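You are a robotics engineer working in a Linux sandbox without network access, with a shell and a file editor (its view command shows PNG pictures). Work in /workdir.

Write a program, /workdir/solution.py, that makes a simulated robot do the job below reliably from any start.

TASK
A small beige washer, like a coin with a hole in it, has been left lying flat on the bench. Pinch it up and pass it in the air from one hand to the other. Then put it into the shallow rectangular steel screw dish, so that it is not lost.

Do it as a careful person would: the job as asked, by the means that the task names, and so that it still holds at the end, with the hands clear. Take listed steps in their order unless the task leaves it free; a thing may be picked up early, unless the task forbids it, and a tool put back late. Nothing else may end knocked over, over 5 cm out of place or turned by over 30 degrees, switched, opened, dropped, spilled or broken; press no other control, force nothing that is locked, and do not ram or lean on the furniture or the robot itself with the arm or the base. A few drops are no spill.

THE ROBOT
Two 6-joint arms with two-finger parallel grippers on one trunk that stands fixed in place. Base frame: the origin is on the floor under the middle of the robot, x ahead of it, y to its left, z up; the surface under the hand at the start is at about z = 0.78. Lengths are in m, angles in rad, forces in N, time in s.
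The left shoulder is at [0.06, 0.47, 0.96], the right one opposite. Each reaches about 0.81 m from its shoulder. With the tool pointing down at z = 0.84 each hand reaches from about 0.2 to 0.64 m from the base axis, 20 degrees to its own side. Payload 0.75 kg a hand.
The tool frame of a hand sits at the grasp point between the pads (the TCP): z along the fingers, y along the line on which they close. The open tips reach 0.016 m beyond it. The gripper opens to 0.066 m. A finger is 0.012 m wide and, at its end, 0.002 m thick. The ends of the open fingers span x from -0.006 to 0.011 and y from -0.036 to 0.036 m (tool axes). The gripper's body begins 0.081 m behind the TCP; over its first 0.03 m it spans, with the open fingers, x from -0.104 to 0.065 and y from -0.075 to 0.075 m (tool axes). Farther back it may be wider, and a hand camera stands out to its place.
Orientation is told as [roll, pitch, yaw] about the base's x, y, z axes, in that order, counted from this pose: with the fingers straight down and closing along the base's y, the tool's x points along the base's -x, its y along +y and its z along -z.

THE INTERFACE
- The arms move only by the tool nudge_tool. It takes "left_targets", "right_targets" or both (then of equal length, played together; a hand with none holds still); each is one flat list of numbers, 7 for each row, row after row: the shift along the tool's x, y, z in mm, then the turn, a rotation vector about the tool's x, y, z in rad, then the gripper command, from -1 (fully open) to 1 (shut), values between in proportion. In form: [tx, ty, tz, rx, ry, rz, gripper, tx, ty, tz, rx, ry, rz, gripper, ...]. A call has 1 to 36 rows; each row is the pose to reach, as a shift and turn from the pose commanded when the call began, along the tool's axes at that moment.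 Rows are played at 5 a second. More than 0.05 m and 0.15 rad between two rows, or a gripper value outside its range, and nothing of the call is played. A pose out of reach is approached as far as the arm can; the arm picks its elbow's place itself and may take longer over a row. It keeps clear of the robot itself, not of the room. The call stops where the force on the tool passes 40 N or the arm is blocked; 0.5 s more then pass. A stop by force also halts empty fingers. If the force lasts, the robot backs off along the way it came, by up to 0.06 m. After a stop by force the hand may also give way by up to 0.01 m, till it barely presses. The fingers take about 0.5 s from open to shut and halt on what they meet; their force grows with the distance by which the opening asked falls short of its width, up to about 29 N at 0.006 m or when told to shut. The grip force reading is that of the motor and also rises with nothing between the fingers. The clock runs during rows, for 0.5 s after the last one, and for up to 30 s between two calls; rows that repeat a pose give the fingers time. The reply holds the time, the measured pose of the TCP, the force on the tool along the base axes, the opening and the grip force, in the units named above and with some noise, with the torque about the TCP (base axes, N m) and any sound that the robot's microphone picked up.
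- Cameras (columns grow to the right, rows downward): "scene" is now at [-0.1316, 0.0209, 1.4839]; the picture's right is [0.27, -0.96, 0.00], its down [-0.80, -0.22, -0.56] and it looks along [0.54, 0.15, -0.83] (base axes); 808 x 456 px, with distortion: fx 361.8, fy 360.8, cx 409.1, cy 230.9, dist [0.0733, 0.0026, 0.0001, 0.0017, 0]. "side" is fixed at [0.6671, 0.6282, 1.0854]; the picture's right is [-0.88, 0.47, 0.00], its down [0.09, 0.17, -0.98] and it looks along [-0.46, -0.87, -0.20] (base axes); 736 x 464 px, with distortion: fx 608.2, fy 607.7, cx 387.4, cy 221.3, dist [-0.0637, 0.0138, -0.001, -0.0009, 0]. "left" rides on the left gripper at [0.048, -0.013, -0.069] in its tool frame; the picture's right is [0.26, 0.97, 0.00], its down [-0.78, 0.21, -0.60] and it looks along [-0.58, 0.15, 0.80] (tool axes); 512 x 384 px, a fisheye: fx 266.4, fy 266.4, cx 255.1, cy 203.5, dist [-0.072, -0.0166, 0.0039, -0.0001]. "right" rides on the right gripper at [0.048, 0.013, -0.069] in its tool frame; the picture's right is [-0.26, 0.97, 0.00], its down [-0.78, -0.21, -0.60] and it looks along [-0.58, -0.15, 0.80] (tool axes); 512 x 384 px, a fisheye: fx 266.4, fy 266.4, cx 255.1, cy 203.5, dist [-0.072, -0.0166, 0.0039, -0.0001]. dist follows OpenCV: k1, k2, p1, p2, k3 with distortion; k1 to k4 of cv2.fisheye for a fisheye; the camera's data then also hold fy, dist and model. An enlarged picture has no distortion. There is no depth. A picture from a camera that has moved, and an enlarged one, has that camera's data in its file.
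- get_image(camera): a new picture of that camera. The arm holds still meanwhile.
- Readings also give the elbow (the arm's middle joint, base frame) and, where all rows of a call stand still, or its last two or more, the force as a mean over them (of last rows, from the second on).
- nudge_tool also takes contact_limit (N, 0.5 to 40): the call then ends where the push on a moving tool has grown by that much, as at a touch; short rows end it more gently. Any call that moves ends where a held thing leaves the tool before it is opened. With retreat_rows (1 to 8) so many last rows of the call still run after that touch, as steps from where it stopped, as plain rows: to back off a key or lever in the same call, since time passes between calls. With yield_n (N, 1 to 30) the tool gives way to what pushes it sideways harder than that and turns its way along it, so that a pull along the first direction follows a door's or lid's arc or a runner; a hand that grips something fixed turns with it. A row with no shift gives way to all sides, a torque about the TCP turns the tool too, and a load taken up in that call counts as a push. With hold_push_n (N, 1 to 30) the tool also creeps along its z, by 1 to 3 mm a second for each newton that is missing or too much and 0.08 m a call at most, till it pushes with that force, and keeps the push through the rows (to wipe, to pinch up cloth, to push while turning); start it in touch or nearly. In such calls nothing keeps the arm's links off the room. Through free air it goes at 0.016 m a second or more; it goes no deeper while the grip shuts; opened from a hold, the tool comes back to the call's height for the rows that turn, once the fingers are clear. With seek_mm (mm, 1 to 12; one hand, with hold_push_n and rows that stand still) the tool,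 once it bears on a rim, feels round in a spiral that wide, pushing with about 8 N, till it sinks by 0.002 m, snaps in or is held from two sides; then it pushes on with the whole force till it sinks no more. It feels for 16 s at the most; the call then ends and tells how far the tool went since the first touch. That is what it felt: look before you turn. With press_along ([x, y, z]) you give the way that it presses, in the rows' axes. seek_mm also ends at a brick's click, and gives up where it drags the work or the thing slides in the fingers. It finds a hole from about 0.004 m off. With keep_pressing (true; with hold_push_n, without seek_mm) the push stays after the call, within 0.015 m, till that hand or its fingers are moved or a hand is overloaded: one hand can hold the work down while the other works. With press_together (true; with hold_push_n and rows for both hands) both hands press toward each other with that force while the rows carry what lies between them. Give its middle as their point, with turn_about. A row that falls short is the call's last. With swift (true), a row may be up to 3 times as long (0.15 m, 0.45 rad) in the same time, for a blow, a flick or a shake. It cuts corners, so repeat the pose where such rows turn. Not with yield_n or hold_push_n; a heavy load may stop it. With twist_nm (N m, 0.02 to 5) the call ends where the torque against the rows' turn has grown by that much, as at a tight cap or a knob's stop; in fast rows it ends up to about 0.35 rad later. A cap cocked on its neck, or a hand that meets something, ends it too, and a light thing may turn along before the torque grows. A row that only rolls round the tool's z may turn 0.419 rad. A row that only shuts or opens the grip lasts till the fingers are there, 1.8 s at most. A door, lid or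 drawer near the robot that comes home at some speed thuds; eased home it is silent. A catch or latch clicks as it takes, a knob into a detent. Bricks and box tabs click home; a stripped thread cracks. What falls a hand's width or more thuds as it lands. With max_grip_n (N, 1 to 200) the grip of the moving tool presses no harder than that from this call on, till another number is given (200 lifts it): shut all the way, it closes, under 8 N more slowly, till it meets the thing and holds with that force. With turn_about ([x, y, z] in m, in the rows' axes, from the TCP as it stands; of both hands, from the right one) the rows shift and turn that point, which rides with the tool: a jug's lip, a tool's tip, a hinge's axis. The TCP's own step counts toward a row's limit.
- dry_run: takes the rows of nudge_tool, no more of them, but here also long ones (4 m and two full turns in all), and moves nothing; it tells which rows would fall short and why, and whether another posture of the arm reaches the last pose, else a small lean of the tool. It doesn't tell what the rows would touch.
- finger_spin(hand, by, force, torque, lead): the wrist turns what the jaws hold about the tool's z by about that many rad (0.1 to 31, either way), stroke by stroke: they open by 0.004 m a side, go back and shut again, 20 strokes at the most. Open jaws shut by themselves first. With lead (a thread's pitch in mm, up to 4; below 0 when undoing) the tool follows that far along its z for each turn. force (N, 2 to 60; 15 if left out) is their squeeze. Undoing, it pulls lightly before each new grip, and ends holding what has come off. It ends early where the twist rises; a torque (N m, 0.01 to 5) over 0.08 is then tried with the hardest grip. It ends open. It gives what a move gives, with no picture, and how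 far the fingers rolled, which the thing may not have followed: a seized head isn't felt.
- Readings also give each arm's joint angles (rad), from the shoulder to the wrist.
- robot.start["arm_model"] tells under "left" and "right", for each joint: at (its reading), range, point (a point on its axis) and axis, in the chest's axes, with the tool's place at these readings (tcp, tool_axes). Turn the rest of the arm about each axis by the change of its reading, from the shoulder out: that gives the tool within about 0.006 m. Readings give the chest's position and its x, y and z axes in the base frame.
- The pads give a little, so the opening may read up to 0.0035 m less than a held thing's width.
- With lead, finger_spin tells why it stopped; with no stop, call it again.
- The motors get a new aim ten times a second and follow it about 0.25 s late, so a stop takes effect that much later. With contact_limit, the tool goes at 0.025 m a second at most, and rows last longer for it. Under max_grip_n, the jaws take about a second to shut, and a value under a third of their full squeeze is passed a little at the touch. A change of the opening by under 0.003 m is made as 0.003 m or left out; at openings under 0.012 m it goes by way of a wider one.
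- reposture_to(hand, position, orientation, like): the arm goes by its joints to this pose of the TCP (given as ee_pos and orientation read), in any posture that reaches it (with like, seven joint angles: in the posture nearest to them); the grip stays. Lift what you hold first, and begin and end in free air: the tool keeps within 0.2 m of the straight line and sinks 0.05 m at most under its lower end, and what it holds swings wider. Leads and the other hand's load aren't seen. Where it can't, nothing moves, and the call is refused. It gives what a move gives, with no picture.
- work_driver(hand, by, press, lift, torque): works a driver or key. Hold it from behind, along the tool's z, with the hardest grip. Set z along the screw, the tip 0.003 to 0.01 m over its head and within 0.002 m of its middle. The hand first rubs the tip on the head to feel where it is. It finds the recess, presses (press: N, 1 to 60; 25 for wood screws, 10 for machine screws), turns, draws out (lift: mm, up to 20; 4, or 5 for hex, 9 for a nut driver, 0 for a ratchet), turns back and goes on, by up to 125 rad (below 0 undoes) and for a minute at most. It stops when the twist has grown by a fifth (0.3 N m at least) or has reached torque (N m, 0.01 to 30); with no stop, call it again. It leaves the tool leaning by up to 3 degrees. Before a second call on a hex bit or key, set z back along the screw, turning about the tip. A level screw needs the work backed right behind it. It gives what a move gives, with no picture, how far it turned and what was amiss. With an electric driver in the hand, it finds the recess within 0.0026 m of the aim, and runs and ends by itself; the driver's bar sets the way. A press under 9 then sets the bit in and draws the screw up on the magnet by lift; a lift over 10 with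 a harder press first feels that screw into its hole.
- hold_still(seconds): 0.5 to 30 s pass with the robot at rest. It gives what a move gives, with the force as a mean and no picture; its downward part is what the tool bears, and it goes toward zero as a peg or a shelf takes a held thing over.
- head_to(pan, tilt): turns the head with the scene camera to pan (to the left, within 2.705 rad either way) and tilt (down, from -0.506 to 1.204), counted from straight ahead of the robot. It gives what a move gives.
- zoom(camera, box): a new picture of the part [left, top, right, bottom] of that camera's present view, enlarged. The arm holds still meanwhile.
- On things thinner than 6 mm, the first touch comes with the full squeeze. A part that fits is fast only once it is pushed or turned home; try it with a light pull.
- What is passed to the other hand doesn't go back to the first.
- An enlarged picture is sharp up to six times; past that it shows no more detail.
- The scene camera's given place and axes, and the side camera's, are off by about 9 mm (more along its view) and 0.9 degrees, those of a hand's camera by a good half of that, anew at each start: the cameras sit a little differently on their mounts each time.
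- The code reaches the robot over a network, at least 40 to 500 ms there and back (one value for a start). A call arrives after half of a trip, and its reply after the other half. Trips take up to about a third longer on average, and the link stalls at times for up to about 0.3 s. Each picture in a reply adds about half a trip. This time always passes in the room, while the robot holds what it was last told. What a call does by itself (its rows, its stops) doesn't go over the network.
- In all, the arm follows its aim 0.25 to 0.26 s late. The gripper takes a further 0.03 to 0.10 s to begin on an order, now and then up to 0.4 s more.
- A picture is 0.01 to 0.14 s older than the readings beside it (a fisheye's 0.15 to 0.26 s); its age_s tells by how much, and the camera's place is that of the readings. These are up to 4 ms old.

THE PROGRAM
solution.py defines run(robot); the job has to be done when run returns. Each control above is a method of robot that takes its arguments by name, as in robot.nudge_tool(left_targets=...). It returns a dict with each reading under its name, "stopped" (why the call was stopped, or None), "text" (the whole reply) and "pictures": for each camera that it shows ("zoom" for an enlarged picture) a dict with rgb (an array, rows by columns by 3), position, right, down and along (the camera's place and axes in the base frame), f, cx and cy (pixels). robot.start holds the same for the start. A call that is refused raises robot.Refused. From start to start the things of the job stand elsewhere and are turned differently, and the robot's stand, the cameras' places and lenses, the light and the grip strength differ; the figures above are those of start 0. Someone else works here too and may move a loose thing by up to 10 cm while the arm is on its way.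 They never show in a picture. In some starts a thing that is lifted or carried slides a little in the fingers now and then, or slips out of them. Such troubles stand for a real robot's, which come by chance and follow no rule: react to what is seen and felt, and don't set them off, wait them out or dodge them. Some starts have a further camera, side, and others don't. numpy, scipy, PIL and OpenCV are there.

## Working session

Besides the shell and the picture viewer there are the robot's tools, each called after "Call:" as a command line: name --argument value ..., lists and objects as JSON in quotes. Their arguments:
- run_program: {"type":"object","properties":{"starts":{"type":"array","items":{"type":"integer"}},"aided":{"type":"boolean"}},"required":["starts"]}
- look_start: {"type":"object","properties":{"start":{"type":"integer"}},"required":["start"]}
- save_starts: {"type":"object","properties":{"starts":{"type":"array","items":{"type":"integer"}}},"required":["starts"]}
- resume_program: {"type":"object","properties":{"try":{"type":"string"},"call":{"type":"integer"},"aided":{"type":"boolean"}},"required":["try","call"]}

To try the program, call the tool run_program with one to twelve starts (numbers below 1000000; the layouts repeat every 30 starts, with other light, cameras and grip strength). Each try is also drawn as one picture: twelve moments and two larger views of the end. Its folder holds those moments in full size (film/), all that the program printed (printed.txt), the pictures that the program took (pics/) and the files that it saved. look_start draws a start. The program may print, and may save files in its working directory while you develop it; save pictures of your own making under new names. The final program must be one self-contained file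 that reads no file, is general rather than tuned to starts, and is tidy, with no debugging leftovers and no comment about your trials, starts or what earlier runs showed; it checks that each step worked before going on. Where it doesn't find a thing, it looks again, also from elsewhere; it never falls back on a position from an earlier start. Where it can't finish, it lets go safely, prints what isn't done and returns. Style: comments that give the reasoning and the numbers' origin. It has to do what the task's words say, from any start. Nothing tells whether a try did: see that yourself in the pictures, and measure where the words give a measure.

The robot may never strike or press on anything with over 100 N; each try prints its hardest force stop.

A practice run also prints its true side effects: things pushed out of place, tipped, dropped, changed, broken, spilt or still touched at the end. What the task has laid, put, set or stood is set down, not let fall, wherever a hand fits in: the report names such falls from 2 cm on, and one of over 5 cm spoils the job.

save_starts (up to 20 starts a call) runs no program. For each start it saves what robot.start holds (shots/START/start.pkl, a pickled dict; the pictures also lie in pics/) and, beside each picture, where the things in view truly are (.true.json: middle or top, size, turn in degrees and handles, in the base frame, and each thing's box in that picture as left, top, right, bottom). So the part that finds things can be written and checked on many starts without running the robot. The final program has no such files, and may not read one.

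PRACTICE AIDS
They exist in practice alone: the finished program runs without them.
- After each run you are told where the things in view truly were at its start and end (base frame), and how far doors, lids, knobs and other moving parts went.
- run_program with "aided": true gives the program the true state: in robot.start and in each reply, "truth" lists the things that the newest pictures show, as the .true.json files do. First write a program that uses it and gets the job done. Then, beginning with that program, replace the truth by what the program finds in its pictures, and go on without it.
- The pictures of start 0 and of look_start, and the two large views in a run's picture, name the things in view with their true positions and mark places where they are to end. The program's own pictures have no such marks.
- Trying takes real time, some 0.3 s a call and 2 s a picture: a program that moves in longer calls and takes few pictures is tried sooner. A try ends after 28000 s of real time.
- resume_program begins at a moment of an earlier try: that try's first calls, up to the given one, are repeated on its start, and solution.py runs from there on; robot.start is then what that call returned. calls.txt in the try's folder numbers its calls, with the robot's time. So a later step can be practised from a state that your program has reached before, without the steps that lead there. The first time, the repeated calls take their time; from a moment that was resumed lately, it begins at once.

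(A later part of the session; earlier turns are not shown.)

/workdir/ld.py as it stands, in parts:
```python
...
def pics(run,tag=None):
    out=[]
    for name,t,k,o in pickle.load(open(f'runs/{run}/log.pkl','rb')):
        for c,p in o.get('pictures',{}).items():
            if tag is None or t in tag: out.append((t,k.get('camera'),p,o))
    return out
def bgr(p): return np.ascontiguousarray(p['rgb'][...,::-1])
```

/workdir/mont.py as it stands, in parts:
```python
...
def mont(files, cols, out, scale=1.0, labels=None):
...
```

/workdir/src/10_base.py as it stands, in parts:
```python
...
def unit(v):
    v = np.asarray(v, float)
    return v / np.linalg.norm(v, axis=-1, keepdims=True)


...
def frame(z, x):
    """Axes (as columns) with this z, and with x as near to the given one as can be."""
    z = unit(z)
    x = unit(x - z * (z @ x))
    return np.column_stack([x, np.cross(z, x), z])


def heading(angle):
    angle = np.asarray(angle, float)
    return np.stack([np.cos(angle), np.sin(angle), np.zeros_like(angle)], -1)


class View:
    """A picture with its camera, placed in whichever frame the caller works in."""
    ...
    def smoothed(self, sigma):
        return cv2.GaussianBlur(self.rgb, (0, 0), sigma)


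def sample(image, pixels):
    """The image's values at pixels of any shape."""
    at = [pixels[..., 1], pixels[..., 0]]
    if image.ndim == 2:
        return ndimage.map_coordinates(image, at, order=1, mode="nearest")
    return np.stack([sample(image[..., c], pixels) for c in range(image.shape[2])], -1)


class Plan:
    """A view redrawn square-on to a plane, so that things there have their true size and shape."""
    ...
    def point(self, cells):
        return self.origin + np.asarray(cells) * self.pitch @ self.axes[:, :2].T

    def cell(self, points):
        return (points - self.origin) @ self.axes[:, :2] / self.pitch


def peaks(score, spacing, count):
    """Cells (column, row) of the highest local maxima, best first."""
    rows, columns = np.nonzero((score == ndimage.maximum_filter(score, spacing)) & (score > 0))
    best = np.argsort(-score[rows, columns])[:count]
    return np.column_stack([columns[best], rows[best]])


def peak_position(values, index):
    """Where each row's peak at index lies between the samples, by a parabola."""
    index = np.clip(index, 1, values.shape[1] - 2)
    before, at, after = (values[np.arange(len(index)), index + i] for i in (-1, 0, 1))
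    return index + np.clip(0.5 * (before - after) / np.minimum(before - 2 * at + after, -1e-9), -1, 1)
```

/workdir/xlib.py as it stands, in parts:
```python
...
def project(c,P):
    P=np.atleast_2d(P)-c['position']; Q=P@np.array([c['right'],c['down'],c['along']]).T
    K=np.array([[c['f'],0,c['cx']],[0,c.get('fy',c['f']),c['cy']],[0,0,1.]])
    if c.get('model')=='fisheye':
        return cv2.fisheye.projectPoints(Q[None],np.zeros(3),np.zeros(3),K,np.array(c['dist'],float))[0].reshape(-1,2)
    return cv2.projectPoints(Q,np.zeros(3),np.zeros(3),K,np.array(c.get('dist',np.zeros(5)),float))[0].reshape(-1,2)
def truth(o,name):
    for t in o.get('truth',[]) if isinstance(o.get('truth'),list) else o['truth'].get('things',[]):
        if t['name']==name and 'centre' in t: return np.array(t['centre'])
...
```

```bash
cd /workdir; cat kin.py; echo -----; cat xlib.py; echo -----; cat ld.py; echo ----; cat mont.py
```

```text
class Kin:
    def __init__(s,start,h):
        m=start['arm_model'][h]; idx=[0,1,3,4,5,6]; s.idx=idx
        s.at=np.array(m['at'])[idx]; s.rng=np.array(m['range'])[idx]
        C=np.array(start['chest axes']).T; c=np.array(start['chest position'])
        s.pt=np.array(m['point'])[idx]@C.T+c; ax=np.array(m['axis'])[idx]@C.T; s.ax=ax/np.linalg.norm(ax,axis=1)[:,None]
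        s.tcp=C@np.array(m['tcp'])+c; s.R=Rot.from_matrix(C@np.array(m['tool_axes']).T).as_matrix()
    def fk(s,q,jac=False):
        R=np.eye(3); t=np.zeros(3); A=[];P=[]
        for a,p,d in zip(s.ax,s.pt,q-s.at):
            A.append(R@a); P.append(R@p+t)
            Q=cv2.Rodrigues(a*d)[0]; t=t+R@(p-Q@p); R=R@Q
        p=R@s.tcp+t; Rt=R@s.R
        if not jac: return p,Rt
        A=np.array(A);P=np.array(P)
        return p,Rt,np.vstack([np.cross(A,p-P).T,A.T]),P
    def ik(s,p,R,q):
        q=np.array(q,float)
        for i in range(40):
            p1,R1,J,_=s.fk(q,True); e=np.r_[p-p1,Rot.from_matrix(R@R1.T).as_rotvec()]
            if np.abs(e).max()<1e-7: break
            d=np.linalg.solve(J.T@J+1e-6*np.eye(6),J.T@e); q=q+d*min(1,0.3/np.abs(d).max())
        return q,np.abs(e).max()
-----
import numpy as np, cv2, pickle, time
from scipy.spatial.transform import Rotation as Rot
R0=np.diag([-1.,1.,-1.])
def rpy2R(o): return Rot.from_euler('xyz',o).as_matrix()@R0
def R2rpy(R): return Rot.from_matrix(R@R0.T).as_euler('xyz')
class X:
    def __init__(s,robot):
        s.r=robot; s.last=robot.start; s.log=[]; s.grip={'left':-1,'right':-1}
    def call(s,name,tag='',**k):
        o=getattr(s.r,name)(**k)
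        s.log.append((name,tag,k,o))
        if 'left_ee_pos' in o: s.last=o
        return o
    def pose(s,h): return np.array(s.last[h+'_ee_pos']),rpy2R(s.last[h+'_orientation'])
    def rows(s,h,p,R,g=None,step=0.03,astep=0.12,hold=0):
        p0,Rc=s.pose(h)
        d=Rc.T@(np.array(p)-p0); w=Rot.from_matrix(Rc.T@R).as_rotvec()
        n=int(max(1,np.ceil(np.linalg.norm(d)/step),np.ceil(np.linalg.norm(w)/astep)))
        if g is not None: s.grip[h]=g
        return [[*(d*1000*min(1,(i+1)/n)),*(w*min(1,(i+1)/n)),s.grip[h]] for i in range(n+hold)]
    def go(s,h,p,R=None,g=None,step=0.03,astep=0.12,hold=0,**k):
        if R is None: R=s.pose(h)[1]
        rows=s.rows(h,p,R,g,step,astep,hold)
        o=s.call('nudge_tool',**{h+'_targets':[float(v) for r in rows for v in r]},**k)
        p1,R1=s.pose(h)
        print('go',h,np.round(p,4),'err mm',np.round((p1-p)*1000,1),'rot',np.round(Rot.from_matrix(R1@R.T).as_rotvec(),3),'F',o[h+'_wrist_force'],'op',o[h+'_opening'],o[h+'_gripper_force'],'t',o['clock'],o['stopped'])
        return o
    def rel(s,h,d=(0,0,0),w=(0,0,0),g=None,n=1,hold=0,**k):
        if g is not None: s.grip[h]=g
        p0,Rc=s.pose(h)
        rows=[[*(np.array(d,float)*min(1,(i+1)/n)),*(np.array(w,float)*min(1,(i+1)/n)),s.grip[h]] for i in range(n+hold)]
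        o=s.call('nudge_tool',**{h+'_targets':[float(v) for r in rows for v in r]},**k)
        p1,R1=s.pose(h)
        print('rel',h,d,w,'moved',np.round(Rc.T@(p1-p0)*1000,1),np.round(Rot.from_matrix(Rc.T@R1).as_rotvec(),3),'at',p1,'F',o[h+'_wrist_force'],'op',o[h+'_opening'],o[h+'_gripper_force'],'t',o['clock'],o['stopped'])
        return o
    def pic(s,c,tag=''): return s.call('get_image',tag,camera=c)['pictures'][c]
    def zoom(s,c,box,tag=''):
        H,W=s.r.start['pictures'][c]['rgb'].shape[:2]; box=np.clip(box,0,[W,H,W,H])
        return s.call('zoom',tag,camera=c,box=[int(round(b)) for b in box])['pictures']['zoom']
    def save(s): pickle.dump(s.log,open('log.pkl','wb'))
def project(c,P):
    P=np.atleast_2d(P)-c['position']; Q=P@np.array([c['right'],c['down'],c['along']]).T
    K=np.array([[c['f'],0,c['cx']],[0,c.get('fy',c['f']),c['cy']],[0,0,1.]])
    if c.get('model')=='fisheye':
        return cv2.fisheye.projectPoints(Q[None],np.zeros(3),np.zeros(3),K,np.array(c['dist'],float))[0].reshape(-1,2)
    return cv2.projectPoints(Q,np.zeros(3),np.zeros(3),K,np.array(c.get('dist',np.zeros(5)),float))[0].reshape(-1,2)
def truth(o,name):
    for t in o.get('truth',[]) if isinstance(o.get('truth'),list) else o['truth'].get('things',[]):
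        if t['name']==name and 'centre' in t: return np.array(t['centre'])
class JX(X):
    """tracks the commanded pose"""
    def __init__(s,robot):
        X.__init__(s,robot)
        s.K={h:Kin(robot.start,h) for h in('left','right')}
        s.cmd={h:s.K[h].fk(s.K[h].at) for h in s.K}; s.qc={h:s.K[h].at.copy() for h in s.K}
    def q(s,h):
        K=s.K[h]; qr=np.array(s.last[h+'_joint angles'])[K.idx]; p,R=s.pose(h); q=qr.copy()
        for i in range(2):
            p1,R1,J,_=K.fk(q,True)
            A=np.vstack([J[:3]/1e-4,J[3:]/1.5e-3,np.eye(6)/8e-4]); b=np.r_[(p-p1)/1e-4,Rot.from_matrix(R@R1.T).as_rotvec()/1.5e-3,(qr-q)/8e-4]
            q=q+np.linalg.lstsq(A,b,rcond=None)[0]
        return q
    def play(s,h,poses,tag='',**k):
        p0,Rc=s.cmd[h]
        rows=[[*(Rc.T@(p-p0)*1000),*Rot.from_matrix(Rc.T@R).as_rotvec(),s.grip[h]] for p,R in poses]
        o=s.call('nudge_tool',tag,**{h+'_targets':[float(v) for r in rows for v in r]},**k)
        s.cmd[h]=poses[-1]
        for p,R in poses: s.qc[h]=s.K[h].ik(p,R,s.qc[h])[0]
        return o
    def line(s,h,p,R,step=0.03,astep=0.12,hold=0,n=None,**k):
        p0,Rc=s.cmd[h]; w=Rot.from_matrix(Rc.T@R).as_rotvec(); p=np.array(p,float)
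        n=n or int(max(1,np.ceil(np.linalg.norm(p-p0)/step),np.ceil(np.linalg.norm(w)/astep)))
        return s.play(h,[(p0+(p-p0)*min(1,(i+1)/n),Rc@Rot.from_rotvec(w*min(1,(i+1)/n)).as_matrix()) for i in range(n+hold)],**k)
    def jmove(s,h,q,n=1,hold=0,**k):
        q0=s.qc[h]
        return s.play(h,[s.K[h].fk(q0+(q-q0)*min(1,(i+1)/n)) for i in range(n+hold)],**k)
-----
import pickle,cv2,numpy as np
from mont import mont
def pics(run,tag=None):
    out=[]
    for name,t,k,o in pickle.load(open(f'runs/{run}/log.pkl','rb')):
        for c,p in o.get('pictures',{}).items():
            if tag is None or t in tag: out.append((t,k.get('camera'),p,o))
    return out
def bgr(p): return np.ascontiguousarray(p['rgb'][...,::-1])
----
import sys, cv2, numpy as np
def mont(files, cols, out, scale=1.0, labels=None):
    ims=[cv2.imread(f) if isinstance(f,str) else f for f in files]
    h=max(i.shape[0] for i in ims); w=max(i.shape[1] for i in ims)
    rows=(len(ims)+cols-1)//cols
    M=np.zeros((rows*h,cols*w,3),np.uint8)
    for k,i in enumerate(ims):
        i=i.copy()
        lab=labels[k] if labels else (files[k][-24:] if isinstance(files[k],str) else str(k))
        cv2.putText(i,lab,(4,16),0,0.55,(0,255,255),1)
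        M[k//cols*h:k//cols*h+i.shape[0],k%cols*w:k%cols*w+i.shape[1]]=i
    if scale!=1: M=cv2.resize(M,None,fx=scale,fy=scale,interpolation=cv2.INTER_AREA if scale<1 else cv2.INTER_CUBIC)
    cv2.imwrite(out,M)
if __name__=='__main__':
    mont(sys.argv[4:],int(sys.argv[1]),sys.argv[3],float(sys.argv[2]))
```

View /workdir/start0/pics/000_scene.png

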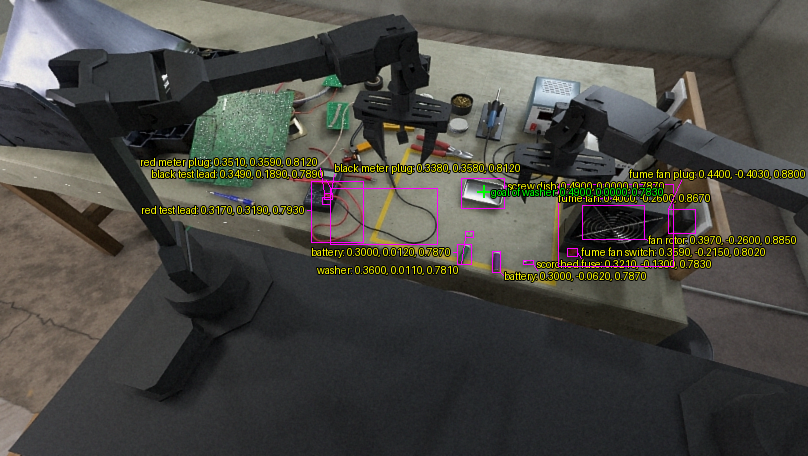

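```bash
cd /workdir; cat e4.py; cat a4.py; cat vis0.py; cat t_tips.py; ls runs v
```

```text
def frame(z,x):
    z=np.array(z,float)/np.linalg.norm(z); x=np.array(x,float); x-=z*(x@z); x/=np.linalg.norm(x); return np.array([x,np.cross(z,x),z]).T
def run(robot):
    x=JX(robot)
    try:
        W=truth(robot.start,'washer')
        x.call('head_to',pan=0.0,tilt=0.95)
        x.line('left',[0.3,0.25,1.08],R0); x.line('right',[0.3,-0.25,1.08],R0)
        c=x.pic('scene'); 
        uv=project(c,[[0.22,0.28,0.78],[0.22,-0.28,0.78],[0.62,0,0.78]])
        x.zoom('scene',[uv[0,0],uv[2,1],uv[1,0],uv[0,1]],'wide')
        h='left' if W[1]>0 else 'right'; s=1 if h=='left' else -1
        R=frame([0,0,-1],np.array([0.06,0.47*s,0])-W*[1,1,0])
        x.line(h,W+[0,0,0.2],R)
        x.line(h,W+[0,0,0.13],R); x.pic(h,'h130')
        x.zoom(h,[140,70,370,220],'tips')
        x.line(h,W+[0,0,0.07],R); x.pic(h,'h70')
        W2=truth(x.last if 'truth' in x.last else x.log[-1][3],'washer'); W2=truth(x.log[-1][3],'washer') if truth(x.log[-1][3],'washer') is not None else W
        print('moved',W2-W); W=W2
        x.grip[h]=0.0
        for z in (0.10,0.07,0.05,0.035):
            x.line(h,W+[0,0,z],R,step=0.015); c=x.pic(h,'f%d'%(z*1000))
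            u,v=project(c,W)[0]; r=65
            x.zoom(h,[u-r,v-r,u+r,v+r],'z%d'%(z*1000))
        x.line(h,W+[0,0,0.1],R)
        o='right' if h=='left' else 'left'
        x.line(h,[0.3,0.25*s,1.08],R0)
        x.line(o,[0.38,-0.03*s,0.93],R0); x.pic(o,'other'); x.zoom(o,[140,70,370,220],'tips')
        x.grip[o]=0.2; x.line(o,[0.38,-0.03*s,0.93],R0,hold=3); x.zoom(o,[190,90,320,220],'tips2')
    finally:
        x.save()
exec(open('vis0.py').read())
from ld import *
np.set_printoptions(linewidth=220,suppress=True,precision=2)
for s in (2,3,7,8,15):
    for t,h,c,o in pics(f'007_start{s}',('z100','z70','z50','z35')):
        if t=='z100': W=truth(o,'washer'); W[2]=0.783
        A=axes(c); g=cv2.cvtColor(c['rgb'],cv2.COLOR_RGB2GRAY).astype(float)
        n=A.T@[0,0,1.]; C=hole0(c,g,(W-c['position'])@A[:,2]); g=ndi.gaussian_filter(g,0.8)
        for sp in (0.0015,0.0005,0.0005):
            r,w,_=edge(c,g,C,n,0.0029,sp,1); C,n,res=fit([(r,0.0029,2e-5,1)],C,n)
        out='%d %s hole'%(s,t),(A@C+c['position']-W)*1000,np.degrees((A@n)[:2]),'rms %.3f'%(np.std(radial(r,C,n))*1000)
        r2,w2,t2=edge(c,g,C,n,0.0087,0.0007,0)
        print(*out,'outer',np.percentile(radial(r2,C,n)*1000,[10,30,50,70,90]))
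exec(open('xlib.py').read())
from scipy import ndimage as ndi
from scipy.optimize import least_squares
def axes(c):
    return Rot.from_matrix(np.array([c['right'],c['down'],c['along']]).T).as_matrix()
def pin(c,Q): return Q[...,:2]/Q[...,2:]*c['f']+[c['cx'],c['cy']]
def unpin(c,uv): return np.concatenate([(uv-[c['cx'],c['cy']])/c['f'],np.ones(uv.shape[:-1]+(1,))],-1)
def basis(n):
    a=np.cross(n,[0,1,0.]);a/=np.linalg.norm(a); return a,np.cross(n,a)
def samp(g,uv): return ndi.map_coordinates(g,[uv[...,1],uv[...,0]],order=1,mode='nearest')
def edge(c,g,C,n,r,span,sign,N=96,dz=0):
    a,b=basis(n); t=np.arange(N)*2*np.pi/N; d=np.cos(t)[:,None]*a+np.sin(t)[:,None]*b
    rr=np.linspace(r-span,r+span,41)
    uv=pin(c,C+n*dz+d[:,None]*rr[None,:,None]); P=samp(g,uv); G=np.gradient(P,axis=1)
    G=G*sign if sign else np.abs(G)
    k=np.clip(G.argmax(1),1,39); i=np.arange(N); y0,y1,y2=G[i,k-1],G[i,k],G[i,k+1]
    kk=k+np.clip(0.5*(y0-y2)/np.minimum(y0-2*y1+y2,-1e-9),-1,1)
    re=rr[0]+kk*(rr[1]-rr[0]); ok=(k>1)&(k<39)
    return unpin(c,pin(c,C+n*dz+d*re[:,None]))[ok],y1[ok]/(rr[1]-rr[0])/1000,t[ok]
def radial(rays,C,n):
    P=rays*((C@n)/(rays@n))[:,None]; return np.linalg.norm(P-C,axis=1)
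def fit(sets,C,n,prior=0.1):
    a,b=basis(n)
    def un(x): m=n+a*x[3]+b*x[4]; return C+x[:3]/1000,m/np.linalg.norm(m)
    def f(x):
        C1,n1=un(x); return np.concatenate([(radial(r,C1,n1)-R)/s*w for r,R,s,w in sets]+[x[3:]/prior])
    r=least_squares(f,np.zeros(5),loss='soft_l1'); return (*un(r.x),r)
def hole0(c,g,d):
    rp=0.0029/d*c['f']; s=ndi.gaussian_filter(g,rp*1.6)-ndi.gaussian_filter(g,rp*0.5)
    dark=ndi.minimum_filter(ndi.gaussian_filter(g,rp*2),1)
    ring=np.min([ndi.shift(ndi.gaussian_filter(g,rp*.3),(2*rp*np.sin(t),2*rp*np.cos(t)),order=0,mode='nearest') for t in np.arange(8)*np.pi/4],0)-ndi.gaussian_filter(g,rp*0.5)
    v,u=np.unravel_index(ring.argmax(),g.shape); r=unpin(c,np.array([u,v],float)); return r*d
import time
for f in ('10_base','20_tips'): exec(open(f'src/{f}.py').read())
from ld import *
np.set_printoptions(linewidth=220,suppress=True,precision=2)
for s in(2,3,7,8,9,15):
    for name,t,a,o in pickle.load(open(f'runs/007_start{s}/log.pkl','rb')):
        if 'left_opening' in o: last=o
        if t in('tips','tips2','z35'):
            h=a['camera']; p,A=camera_mount(h); t0=time.time()
            r=locate_camera(View(o['pictures']['zoom'],p,A),last[h+'_opening'])
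            if r is None: print(s,h,t,None); continue
            print(s,h,t,last[h+'_opening'],(r[0]-p)@A*1000,rotvec_of(r[1]@A.T)*1000,'tip in cam',(TIP-r[0])@r[1]*1000,'%.1fs'%(time.time()-t0))
runs:
003_start0
004_start0
004_start1
005_start0
006_start0
007_start15
007_start2
007_start3
007_start7
007_start8
007_start9

v:
a.png
b.png
```

```bash
cd /workdir; cat > m1.py <<'E'
from ld import *
ims=[];lab=[]
for s in (2,3,7,8,9,15):
    for t,h,p,o in pics(f'007_start{s}',('wide',)):
        ims.append(bgr(p)); lab.append(str(s))
mont(ims,2,'v/a.png',1.0,lab)
ims=[];lab=[]
for s in (2,3,7,8,15):
    for t,h,p,o in pics(f'007_start{s}',('h130','z100','z50','z35')):
        im=bgr(p); im=cv2.resize(im,(384,int(384*im.shape[0]/im.shape[1])),interpolation=cv2.INTER_AREA); ims.append(im); lab.append(f'{s} {t}')
mont(ims,4,'v/b.png',0.8,lab)
E
python3 m1.py
```

```text
(no output)
```

View /workdir/v/a.png

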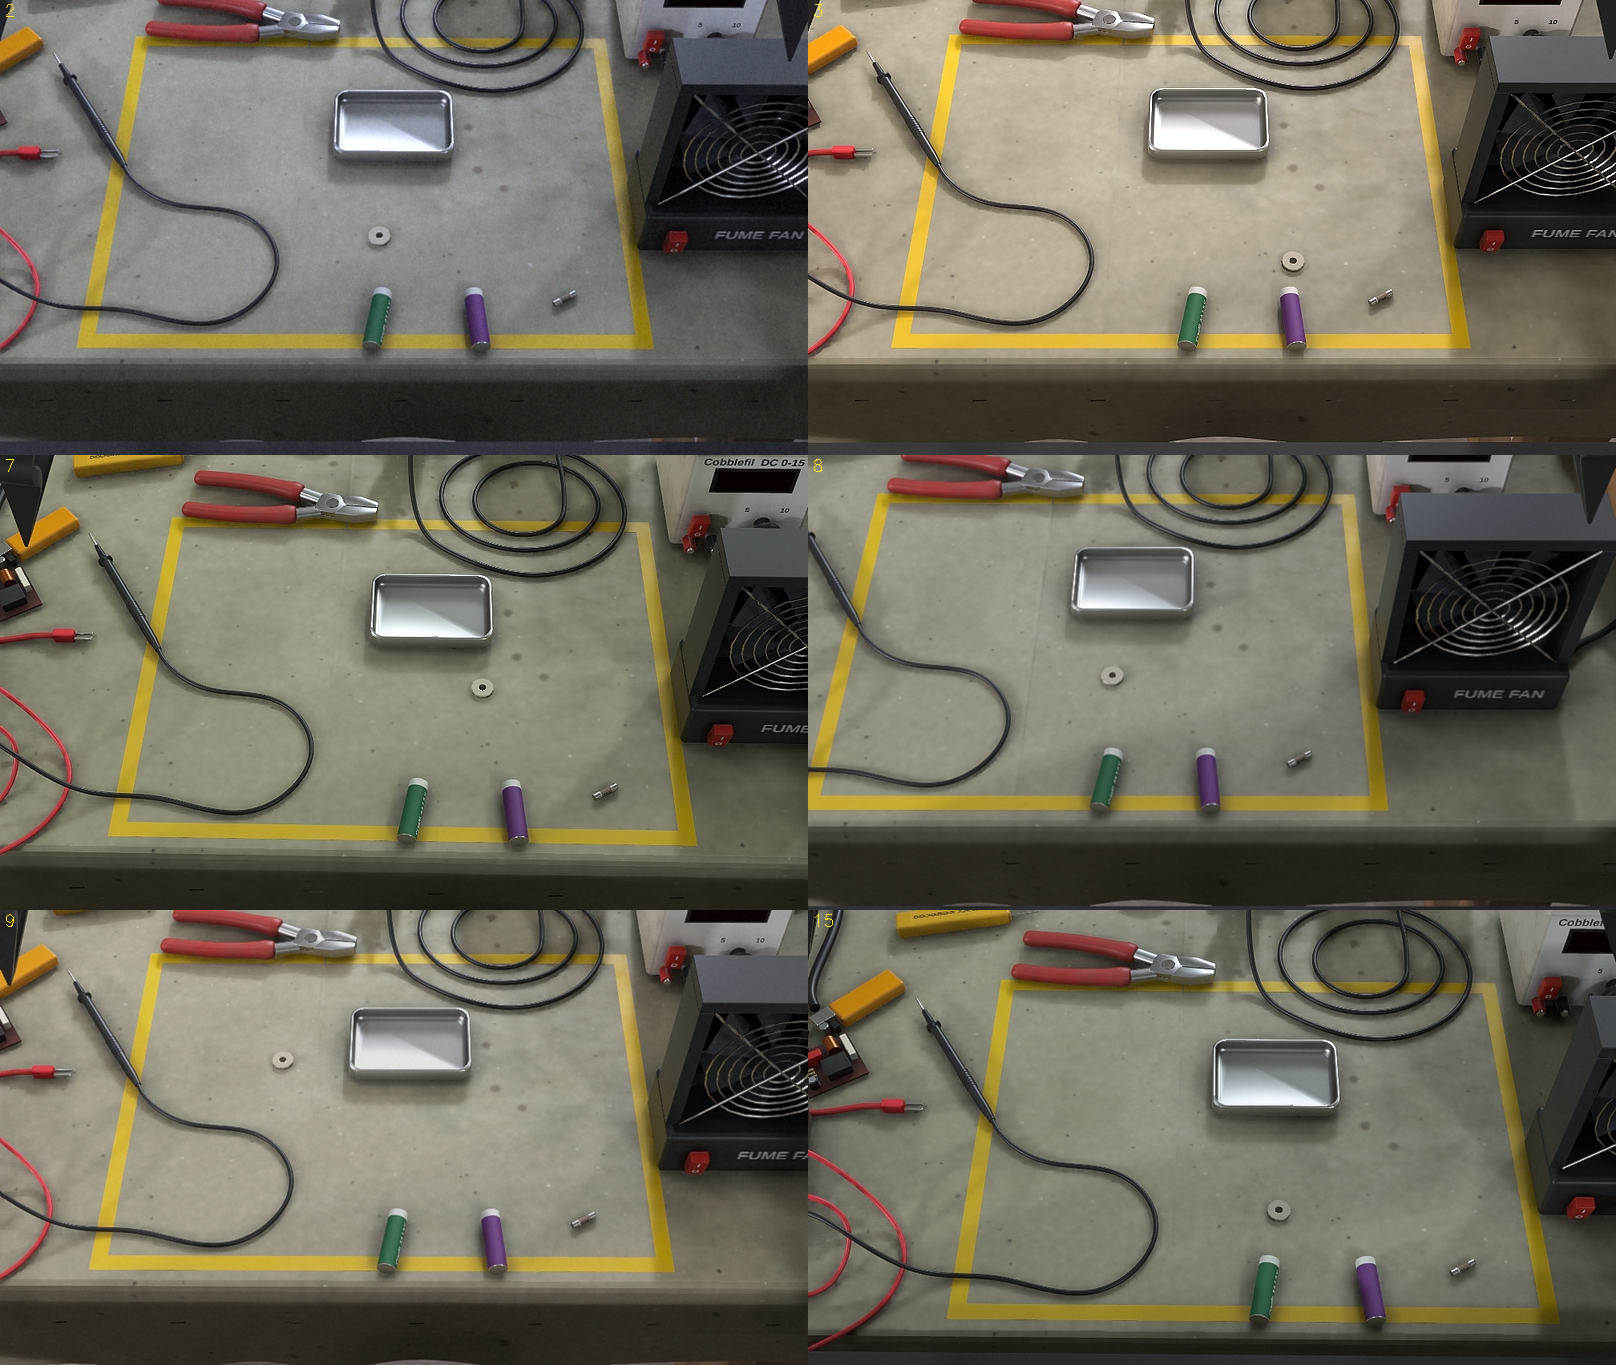

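View /workdir/v/b.png

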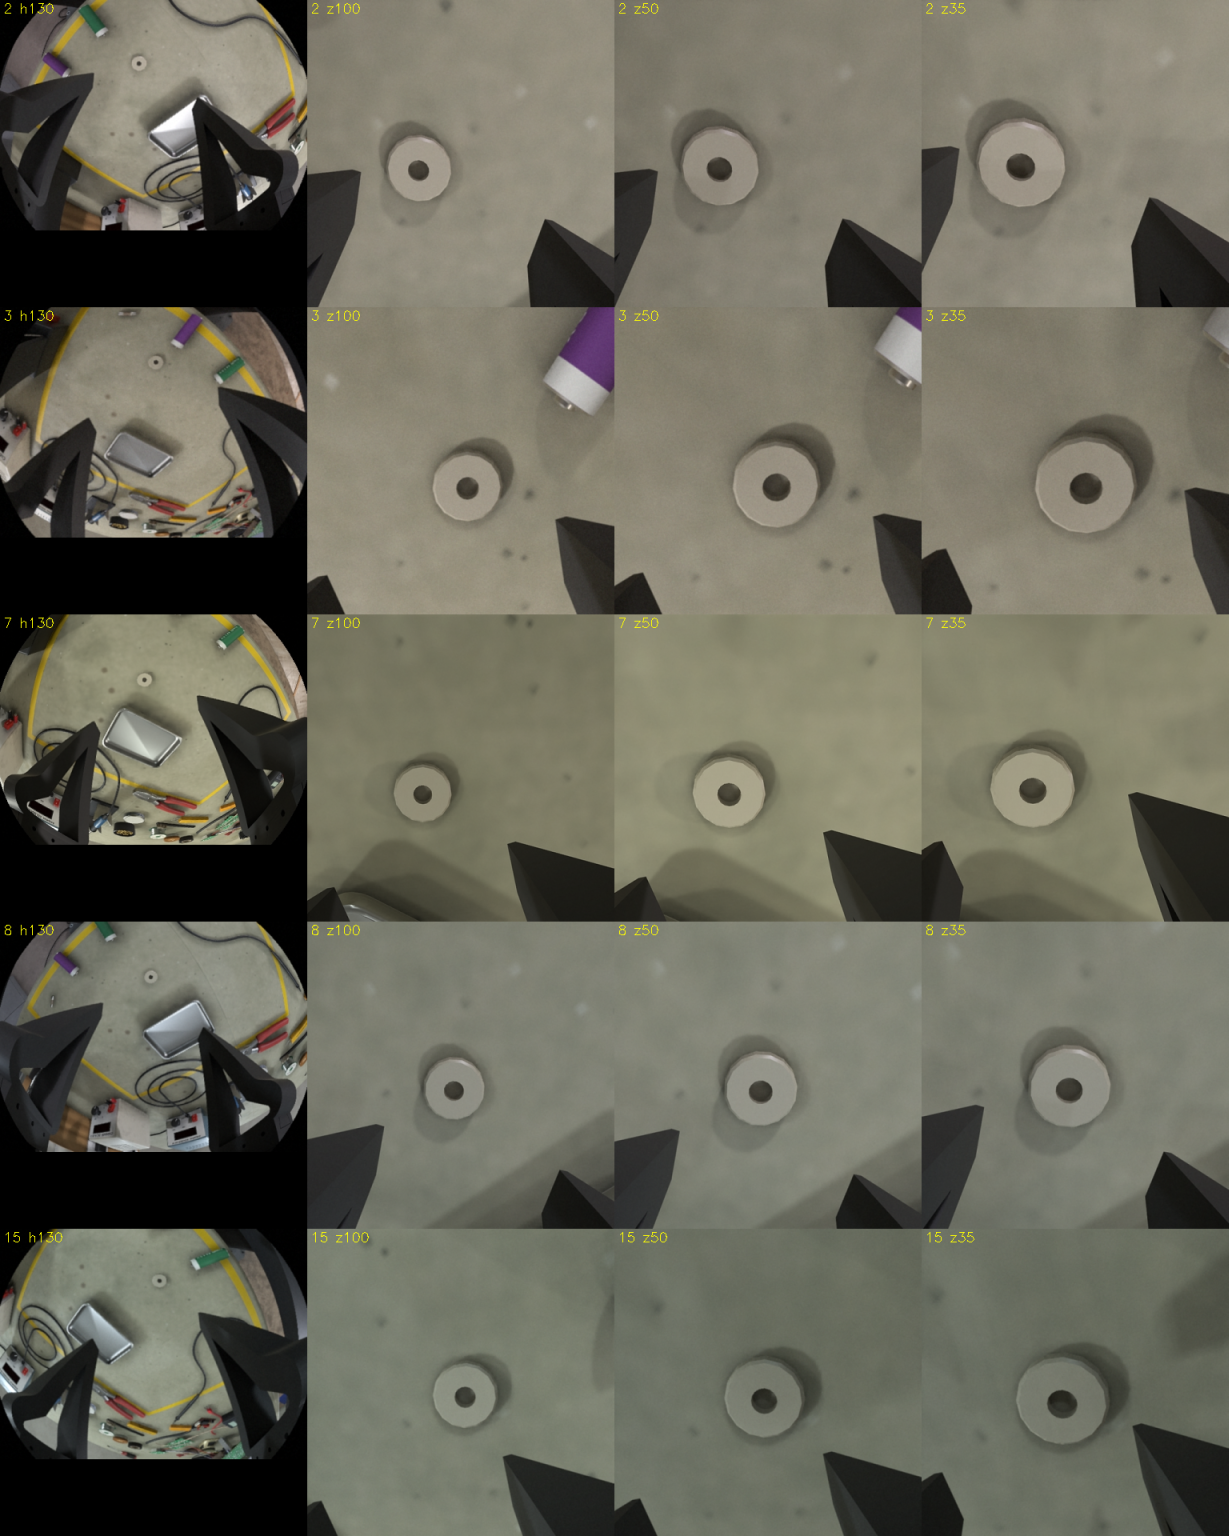

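```bash
cd /workdir; cat > src/30_washer.py <<'E'

# --------------------------------------------------------------------------
# Seeing the washer
# --------------------------------------------------------------------------

def axes_about(normal):
    return frame(normal, np.eye(3)[np.argmin(np.abs(normal))])


def ring_candidates(plan, count):
    """Places in a plan that look like the washer, best first, with their scores.

    The washer is hardly brighter than the bench, and darker than the dish. What sets it
    apart is an even face that differs both from its hole and from what surrounds it.
    """
    log = np.log(cv2.GaussianBlur(plan.grey, (0, 0), 0.45 * MM / plan.pitch) + 10)

    def around(radius):
        for dx, dy, _ in heading(np.arange(12) * np.pi / 6) * radius * MM / plan.pitch:
            yield cv2.warpAffine(log, np.float32([[1, 0, dx], [0, 1, dy]]), log.shape[::-1],
                                 borderMode=cv2.BORDER_REPLICATE)

    def departure(radius, most):
        return sum(np.minimum(np.abs(ring - face), most) for ring in around(radius)) / 12

    face = sum(around(5.6)) / 12
    score = np.sqrt(departure(1.5, 0.4) * departure(10.3, 0.2)) - departure(4.8, 1) - departure(6.5, 1)
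    cells = peaks(score * plan.valid, int(WASHER_RADIUS / plan.pitch), count)
    return [(plan.point(cell), score[cell[1], cell[0]]) for cell in cells]


def face_edges(view, image, centre, normal):
    """Where the face's even colour ends, inward and outward along 72 spokes: two sets of rays."""
    radii = np.arange(1.5, 11.0, 0.05) * MM
    spokes = heading(np.arange(72) * np.pi / 36) @ axes_about(normal).T
    points = centre + spokes[:, None] * radii[:, None]
    change = np.linalg.norm(np.gradient(sample(image, view.project(points)), axis=1), axis=2)
    on_face = (radii > 4.5 * MM) & (radii < 6.8 * MM)
    grain = np.median(change[:, on_face])
    edge = (change == ndimage.maximum_filter1d(change, 5, axis=1)) & (change > 4 * grain)
    edge[:, [0, -1]] = False
    inward, outward = edge & (radii < 4.5 * MM), edge & (radii > 6.8 * MM)
    rays = []
    for found, index in ((inward, len(radii) - 1 - inward[:, ::-1].argmax(1)), (outward, outward.argmax(1))):
        radius = np.interp(peak_position(change, index), np.arange(len(radii)), radii)
        rays.append((centre + spokes * radius[:, None] - view.position)[found.any(1)])
    return rays


def fit_washer(view, centre, normal, debug=None):
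    """Centre and normal of the washer's face from a guess; None if no such ring is there."""
    distance = np.linalg.norm(centre - view.position)
    pixel = distance / view.focal[0]
    image = view.smoothed(max(0.7, 0.11 * MM / pixel))
    tolerance = max(0.07 * MM, 0.4 * pixel)
    across = axes_about(normal)[:, :2]

    def pose(x):
        return centre + x[:3] * MM, unit(normal + across @ x[3:5])

    def misfits(x):
        c, n = pose(x)
        reach = [np.linalg.norm(view.position + r * ((c - view.position) @ n / (r @ n))[:, None] - c, axis=1)
                 for r in rays]
        # Reckoned at the first guess's distance, or a far ring would always fit better.
        return [(r - radius) * distance / np.linalg.norm(c - view.position)
                for r, radius in zip(reach, (HOLE_RADIUS, x[5] * MM))]

    x = np.r_[np.zeros(5), 8.4]
    for slack in (6, 2, 1):
        rays = face_edges(view, image, *pose(x))
        if min(map(len, rays)) < 20:
            return None
        x = least_squares(lambda x: np.r_[np.concatenate(misfits(x)) / (slack * tolerance), x[3:5] / 0.1, (x[5]-8.4)/0.3],
                          x, loss="cauchy", x_scale=[1, 1, 1, 0.05, 0.05, 0.1]).x
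    fitting = [np.sum(np.abs(m) < 2 * tolerance) / 72 for m in misfits(x)]
    if debug is not None: debug.update(x=x, fitting=fitting, rays=rays, mis=misfits(x))
    return pose(x)
E
cat > t_ring.py <<'E'
import time
for f in ('10_base','20_tips','30_washer'): exec(open(f'src/{f}.py').read())
from ld import *
from xlib import truth
np.set_printoptions(linewidth=220,suppress=True,precision=2)
ims=[]
for s in(2,3,7,8,9,15):
    for t,h,c,o in pics(f'007_start{s}',('wide','h130','z100','z70','z50','z35')):
        v=View(c); W=truth(o,'washer')
        if W is None: print(s,t,'no truth'); continue
        W[2]=0.783; t0=time.time()
        if t=='wide': pl=Plan(v,np.array([0.42,0,0.783]),np.eye(3),np.array([0.22,0.3]),1*MM)
        elif t=='h130': pl=Plan(v,W,np.eye(3),0.14,1*MM)
        else: pl=Plan(v,W,np.eye(3),0.04,0.5*MM)
        cs=ring_candidates(pl,3)
        if not cs: print(s,t,'none'); continue
        line=[s,t,(cs[0][0]-W)[:2]*1000,np.array([c[1] for c in cs])*100]
        d={}; r=fit_washer(v,cs[0][0],UP,d)
        if r is not None:
            line+=[(r[0]-W)*1000,np.degrees(r[1][:2]),'R %.2f'%d['x'][5],np.array(d['fitting'])]
            if t in('z100','z35'):
                im=bgr(c); u=v.project(r[0]); k=110; im=cv2.getRectSubPix(im,(2*k,2*k),(float(u[0]),float(u[1]))); im=cv2.resize(im,None,fx=1.6,fy=1.6)
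                for rr,m in zip(d['rays'],d['mis']):
                    for p,e in zip(v.project(v.position+rr),m): cv2.circle(im,tuple(np.int32((p-u+k)*1.6-0.5)),1,(0,255,0) if abs(e)<0.14e-3 else (0,0,255),-1)
                ims.append(im)
        print(*line,'%.2fs'%(time.time()-t0))
mont(ims,4,'v/a.png')
E
python3 t_ring.py
```

```text
2 wide [5. 9.] [26.42  8.45  6.99] [ 70.07  11.04 -89.41] [-3.98  1.63] R 9.42 [0.85 0.89] 0.33s
2 h130 [-10.  -9.] [27.09  4.98  4.72] [ -7.82 -12.6  -15.97] [-5.03  1.27] R 9.49 [0.83 0.86] 0.13s
2 z100 [-9.5 -8.5] [27.79  2.15  1.9 ] [-9.08 -8.67  0.44] [1.06 3.02] R 8.43 [0.96 0.69] 0.10s
2 z70 [-9.  -7.5] [26.83  2.53  2.07] [-9.09 -8.1   0.54] [0.27 2.82] R 8.43 [0.96 0.65] 0.09s
2 z50 [-9.5 -8.5] [24.88  2.48  1.95] [-9.07 -7.72  0.54] [0.88 2.85] R 8.43 [1.   0.65] 0.09s
2 z35 [-8.5 -8. ] [24.51  2.24  2.07] [-9.04 -7.27  0.98] [0.81 2.12] R 8.40 [0.92 0.69] 0.09s
3 wide [4. 3.] [25.69  8.73  8.47] [ 44.65  -2.13 -58.55] [-5.66  0.89] R 8.86 [0.9 0.9] 0.29s
3 h130 [-2.  1.] [21.68  7.46  5.03] [-1.72  0.58 -1.05] [0.96 4.34] R 9.53 [0.74 0.88] 0.14s
3 z100 [0. 3.] [25.31  4.54  1.39] [-5.   -0.89 17.5 ] [-0.85 -1.07] R 8.50 [0.97 0.82] 0.21s
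3 z70 [-1.   1.5] [24.85  4.54  1.57] [-5.3  -1.56 15.05] [-19.58 -19.16] R 8.59 [1.   0.65] 0.12s
3 z50 [-0.5  2. ] [21.66  4.95  2.25] [-5.6  -1.99 16.39] [-23.87 -22.89] R 8.61 [0.97 0.54] 0.11s
3 z35 [-0.5  3. ] [18.52  2.86  1.96] [-6.39 -2.6  18.3 ] [-1.12 -0.98] R 8.47 [0.93 0.75] 0.12s
7 wide [-27. -20.] [27.06  7.73  7.01] [ 34.73 -26.87 -85.43] [-5.78  1.95] R 9.22 [0.88 0.93] 0.49s
7 h130 [  8. -11.] [27.53  5.16  3.41] [ 12.97  -8.93 -19.64] [1.42 7.79] R 9.51 [0.89 0.96] 0.22s
7 z100 [ 7.5 -8.5] [27.63  1.49  1.47] [ 8.46 -8.26 -3.24] [-8.23  2.25] R 8.38 [0.64 0.81] 0.15s
7 z70 [ 7. -8.] [27.73  1.44  1.31] [ 8.47 -8.03 -3.65] [-4.45  1.91] R 8.42 [0.76 0.68] 0.17s
7 z50 [ 6.  -7.5] [27.26  1.52  1.18] [ 7.54 -6.83 -3.03] [-2.97  2.12] R 8.39 [0.85 0.61] 0.08s
7 z35 [ 5.5 -6.5] [27.63  1.19  1.14] [ 7.27 -6.1  -3.92] [-4.17  1.23] R 8.43 [0.86 0.71] 0.08s
8 wide [ 2. 17.] [26.76  7.75  6.15] [ 66.25  26.71 -85.57] [-3.89  1.42] R 9.51 [0.9  0.76] 0.33s
8 h130 [-4. -2.] [27.16  5.84  4.11] [  0.43  -5.6  -23.64] [2.02 8.91] R 9.41 [0.89 0.86] 0.14s
8 z100 [-3. -1.] [27.68  2.13  1.83] [-0.67 -2.65 -6.56] [-5.63  1.31] R 8.48 [0.9  0.68] 0.09s
8 z70 [-2.5 -1. ] [27.57  2.31  1.8 ] [-0.04 -2.54 -8.26] [-5.14  1.48] R 8.61 [0.99 0.83] 0.06s
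8 z50 [-3.  0.] [27.5   2.18  1.65] [-0.51 -1.56 -5.39] [-1.51  0.54] R 8.47 [1.   0.69] 0.12s
8 z35 [-2.5  0.5] [25.72  2.87  1.84] [ 0.05 -1.52 -5.7 ] [-2.07  1.23] R 8.50 [0.96 0.81] 0.08s
9 wide [-4. -5.] [25.75  7.55  7.22] [  81.9     9.06 -101.02] [-2.89  1.64] R 9.56 [0.94 0.83] 0.23s
9 h130 [1. 5.] [25.58  2.91  2.34] [  5.23   3.03 -18.56] [-24.7   -3.61] R 9.01 [0.83 0.92] 0.13s
9 z100 [1. 3.] [27.27  2.27  1.53] [ 4.52  1.64 -9.21] [-5.4  -1.23] R 8.60 [0.97 0.64] 0.08s
9 z70 [0.5 2.5] [27.02  1.33  1.18] [ 3.22  0.97 -6.6 ] [-0.43 -2.86] R 8.46 [0.9 0.6] 0.08s
9 z50 [-36.    4.5] [2.47 0.91] 0.03s
9 z35 [-39.5 -26. ] [1.1] 0.03s
15 wide [6. 0.] [26.59  5.78  5.34] [ 23.22  -1.91 -26.43] [-3.19  0.16] R 8.75 [0.85 0.9 ] 0.25s
15 h130 [-9.  0.] [23.64  4.31  3.79] [ -5.08   5.15 -28.12] [1.22 0.31] R 10.02 [0.79 0.85] 0.10s
15 z100 [-3.5 -0.5] [27.1   2.01  1.96] [-4.17 -1.75  6.36] [ 3.5  -3.59] R 8.51 [0.94 0.78] 0.07s
15 z70 [-3. -1.] [27.18  2.1   1.91] [-4.05 -2.22  6.63] [ 4.21 -3.15] R 8.48 [0.97 0.83] 0.07s
15 z50 [-0.5 -2. ] [24.18  3.26  1.81] [-1.76 -3.31  7.13] [ 3.65 -3.52] R 8.47 [0.97 0.76] 0.07s
15 z35 [ 1.5 -2. ] [25.29  2.14  1.82] [-0.41 -3.82  7.52] [ 3.95 -2.92] R 8.46 [0.94 0.82] 0.07s
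```

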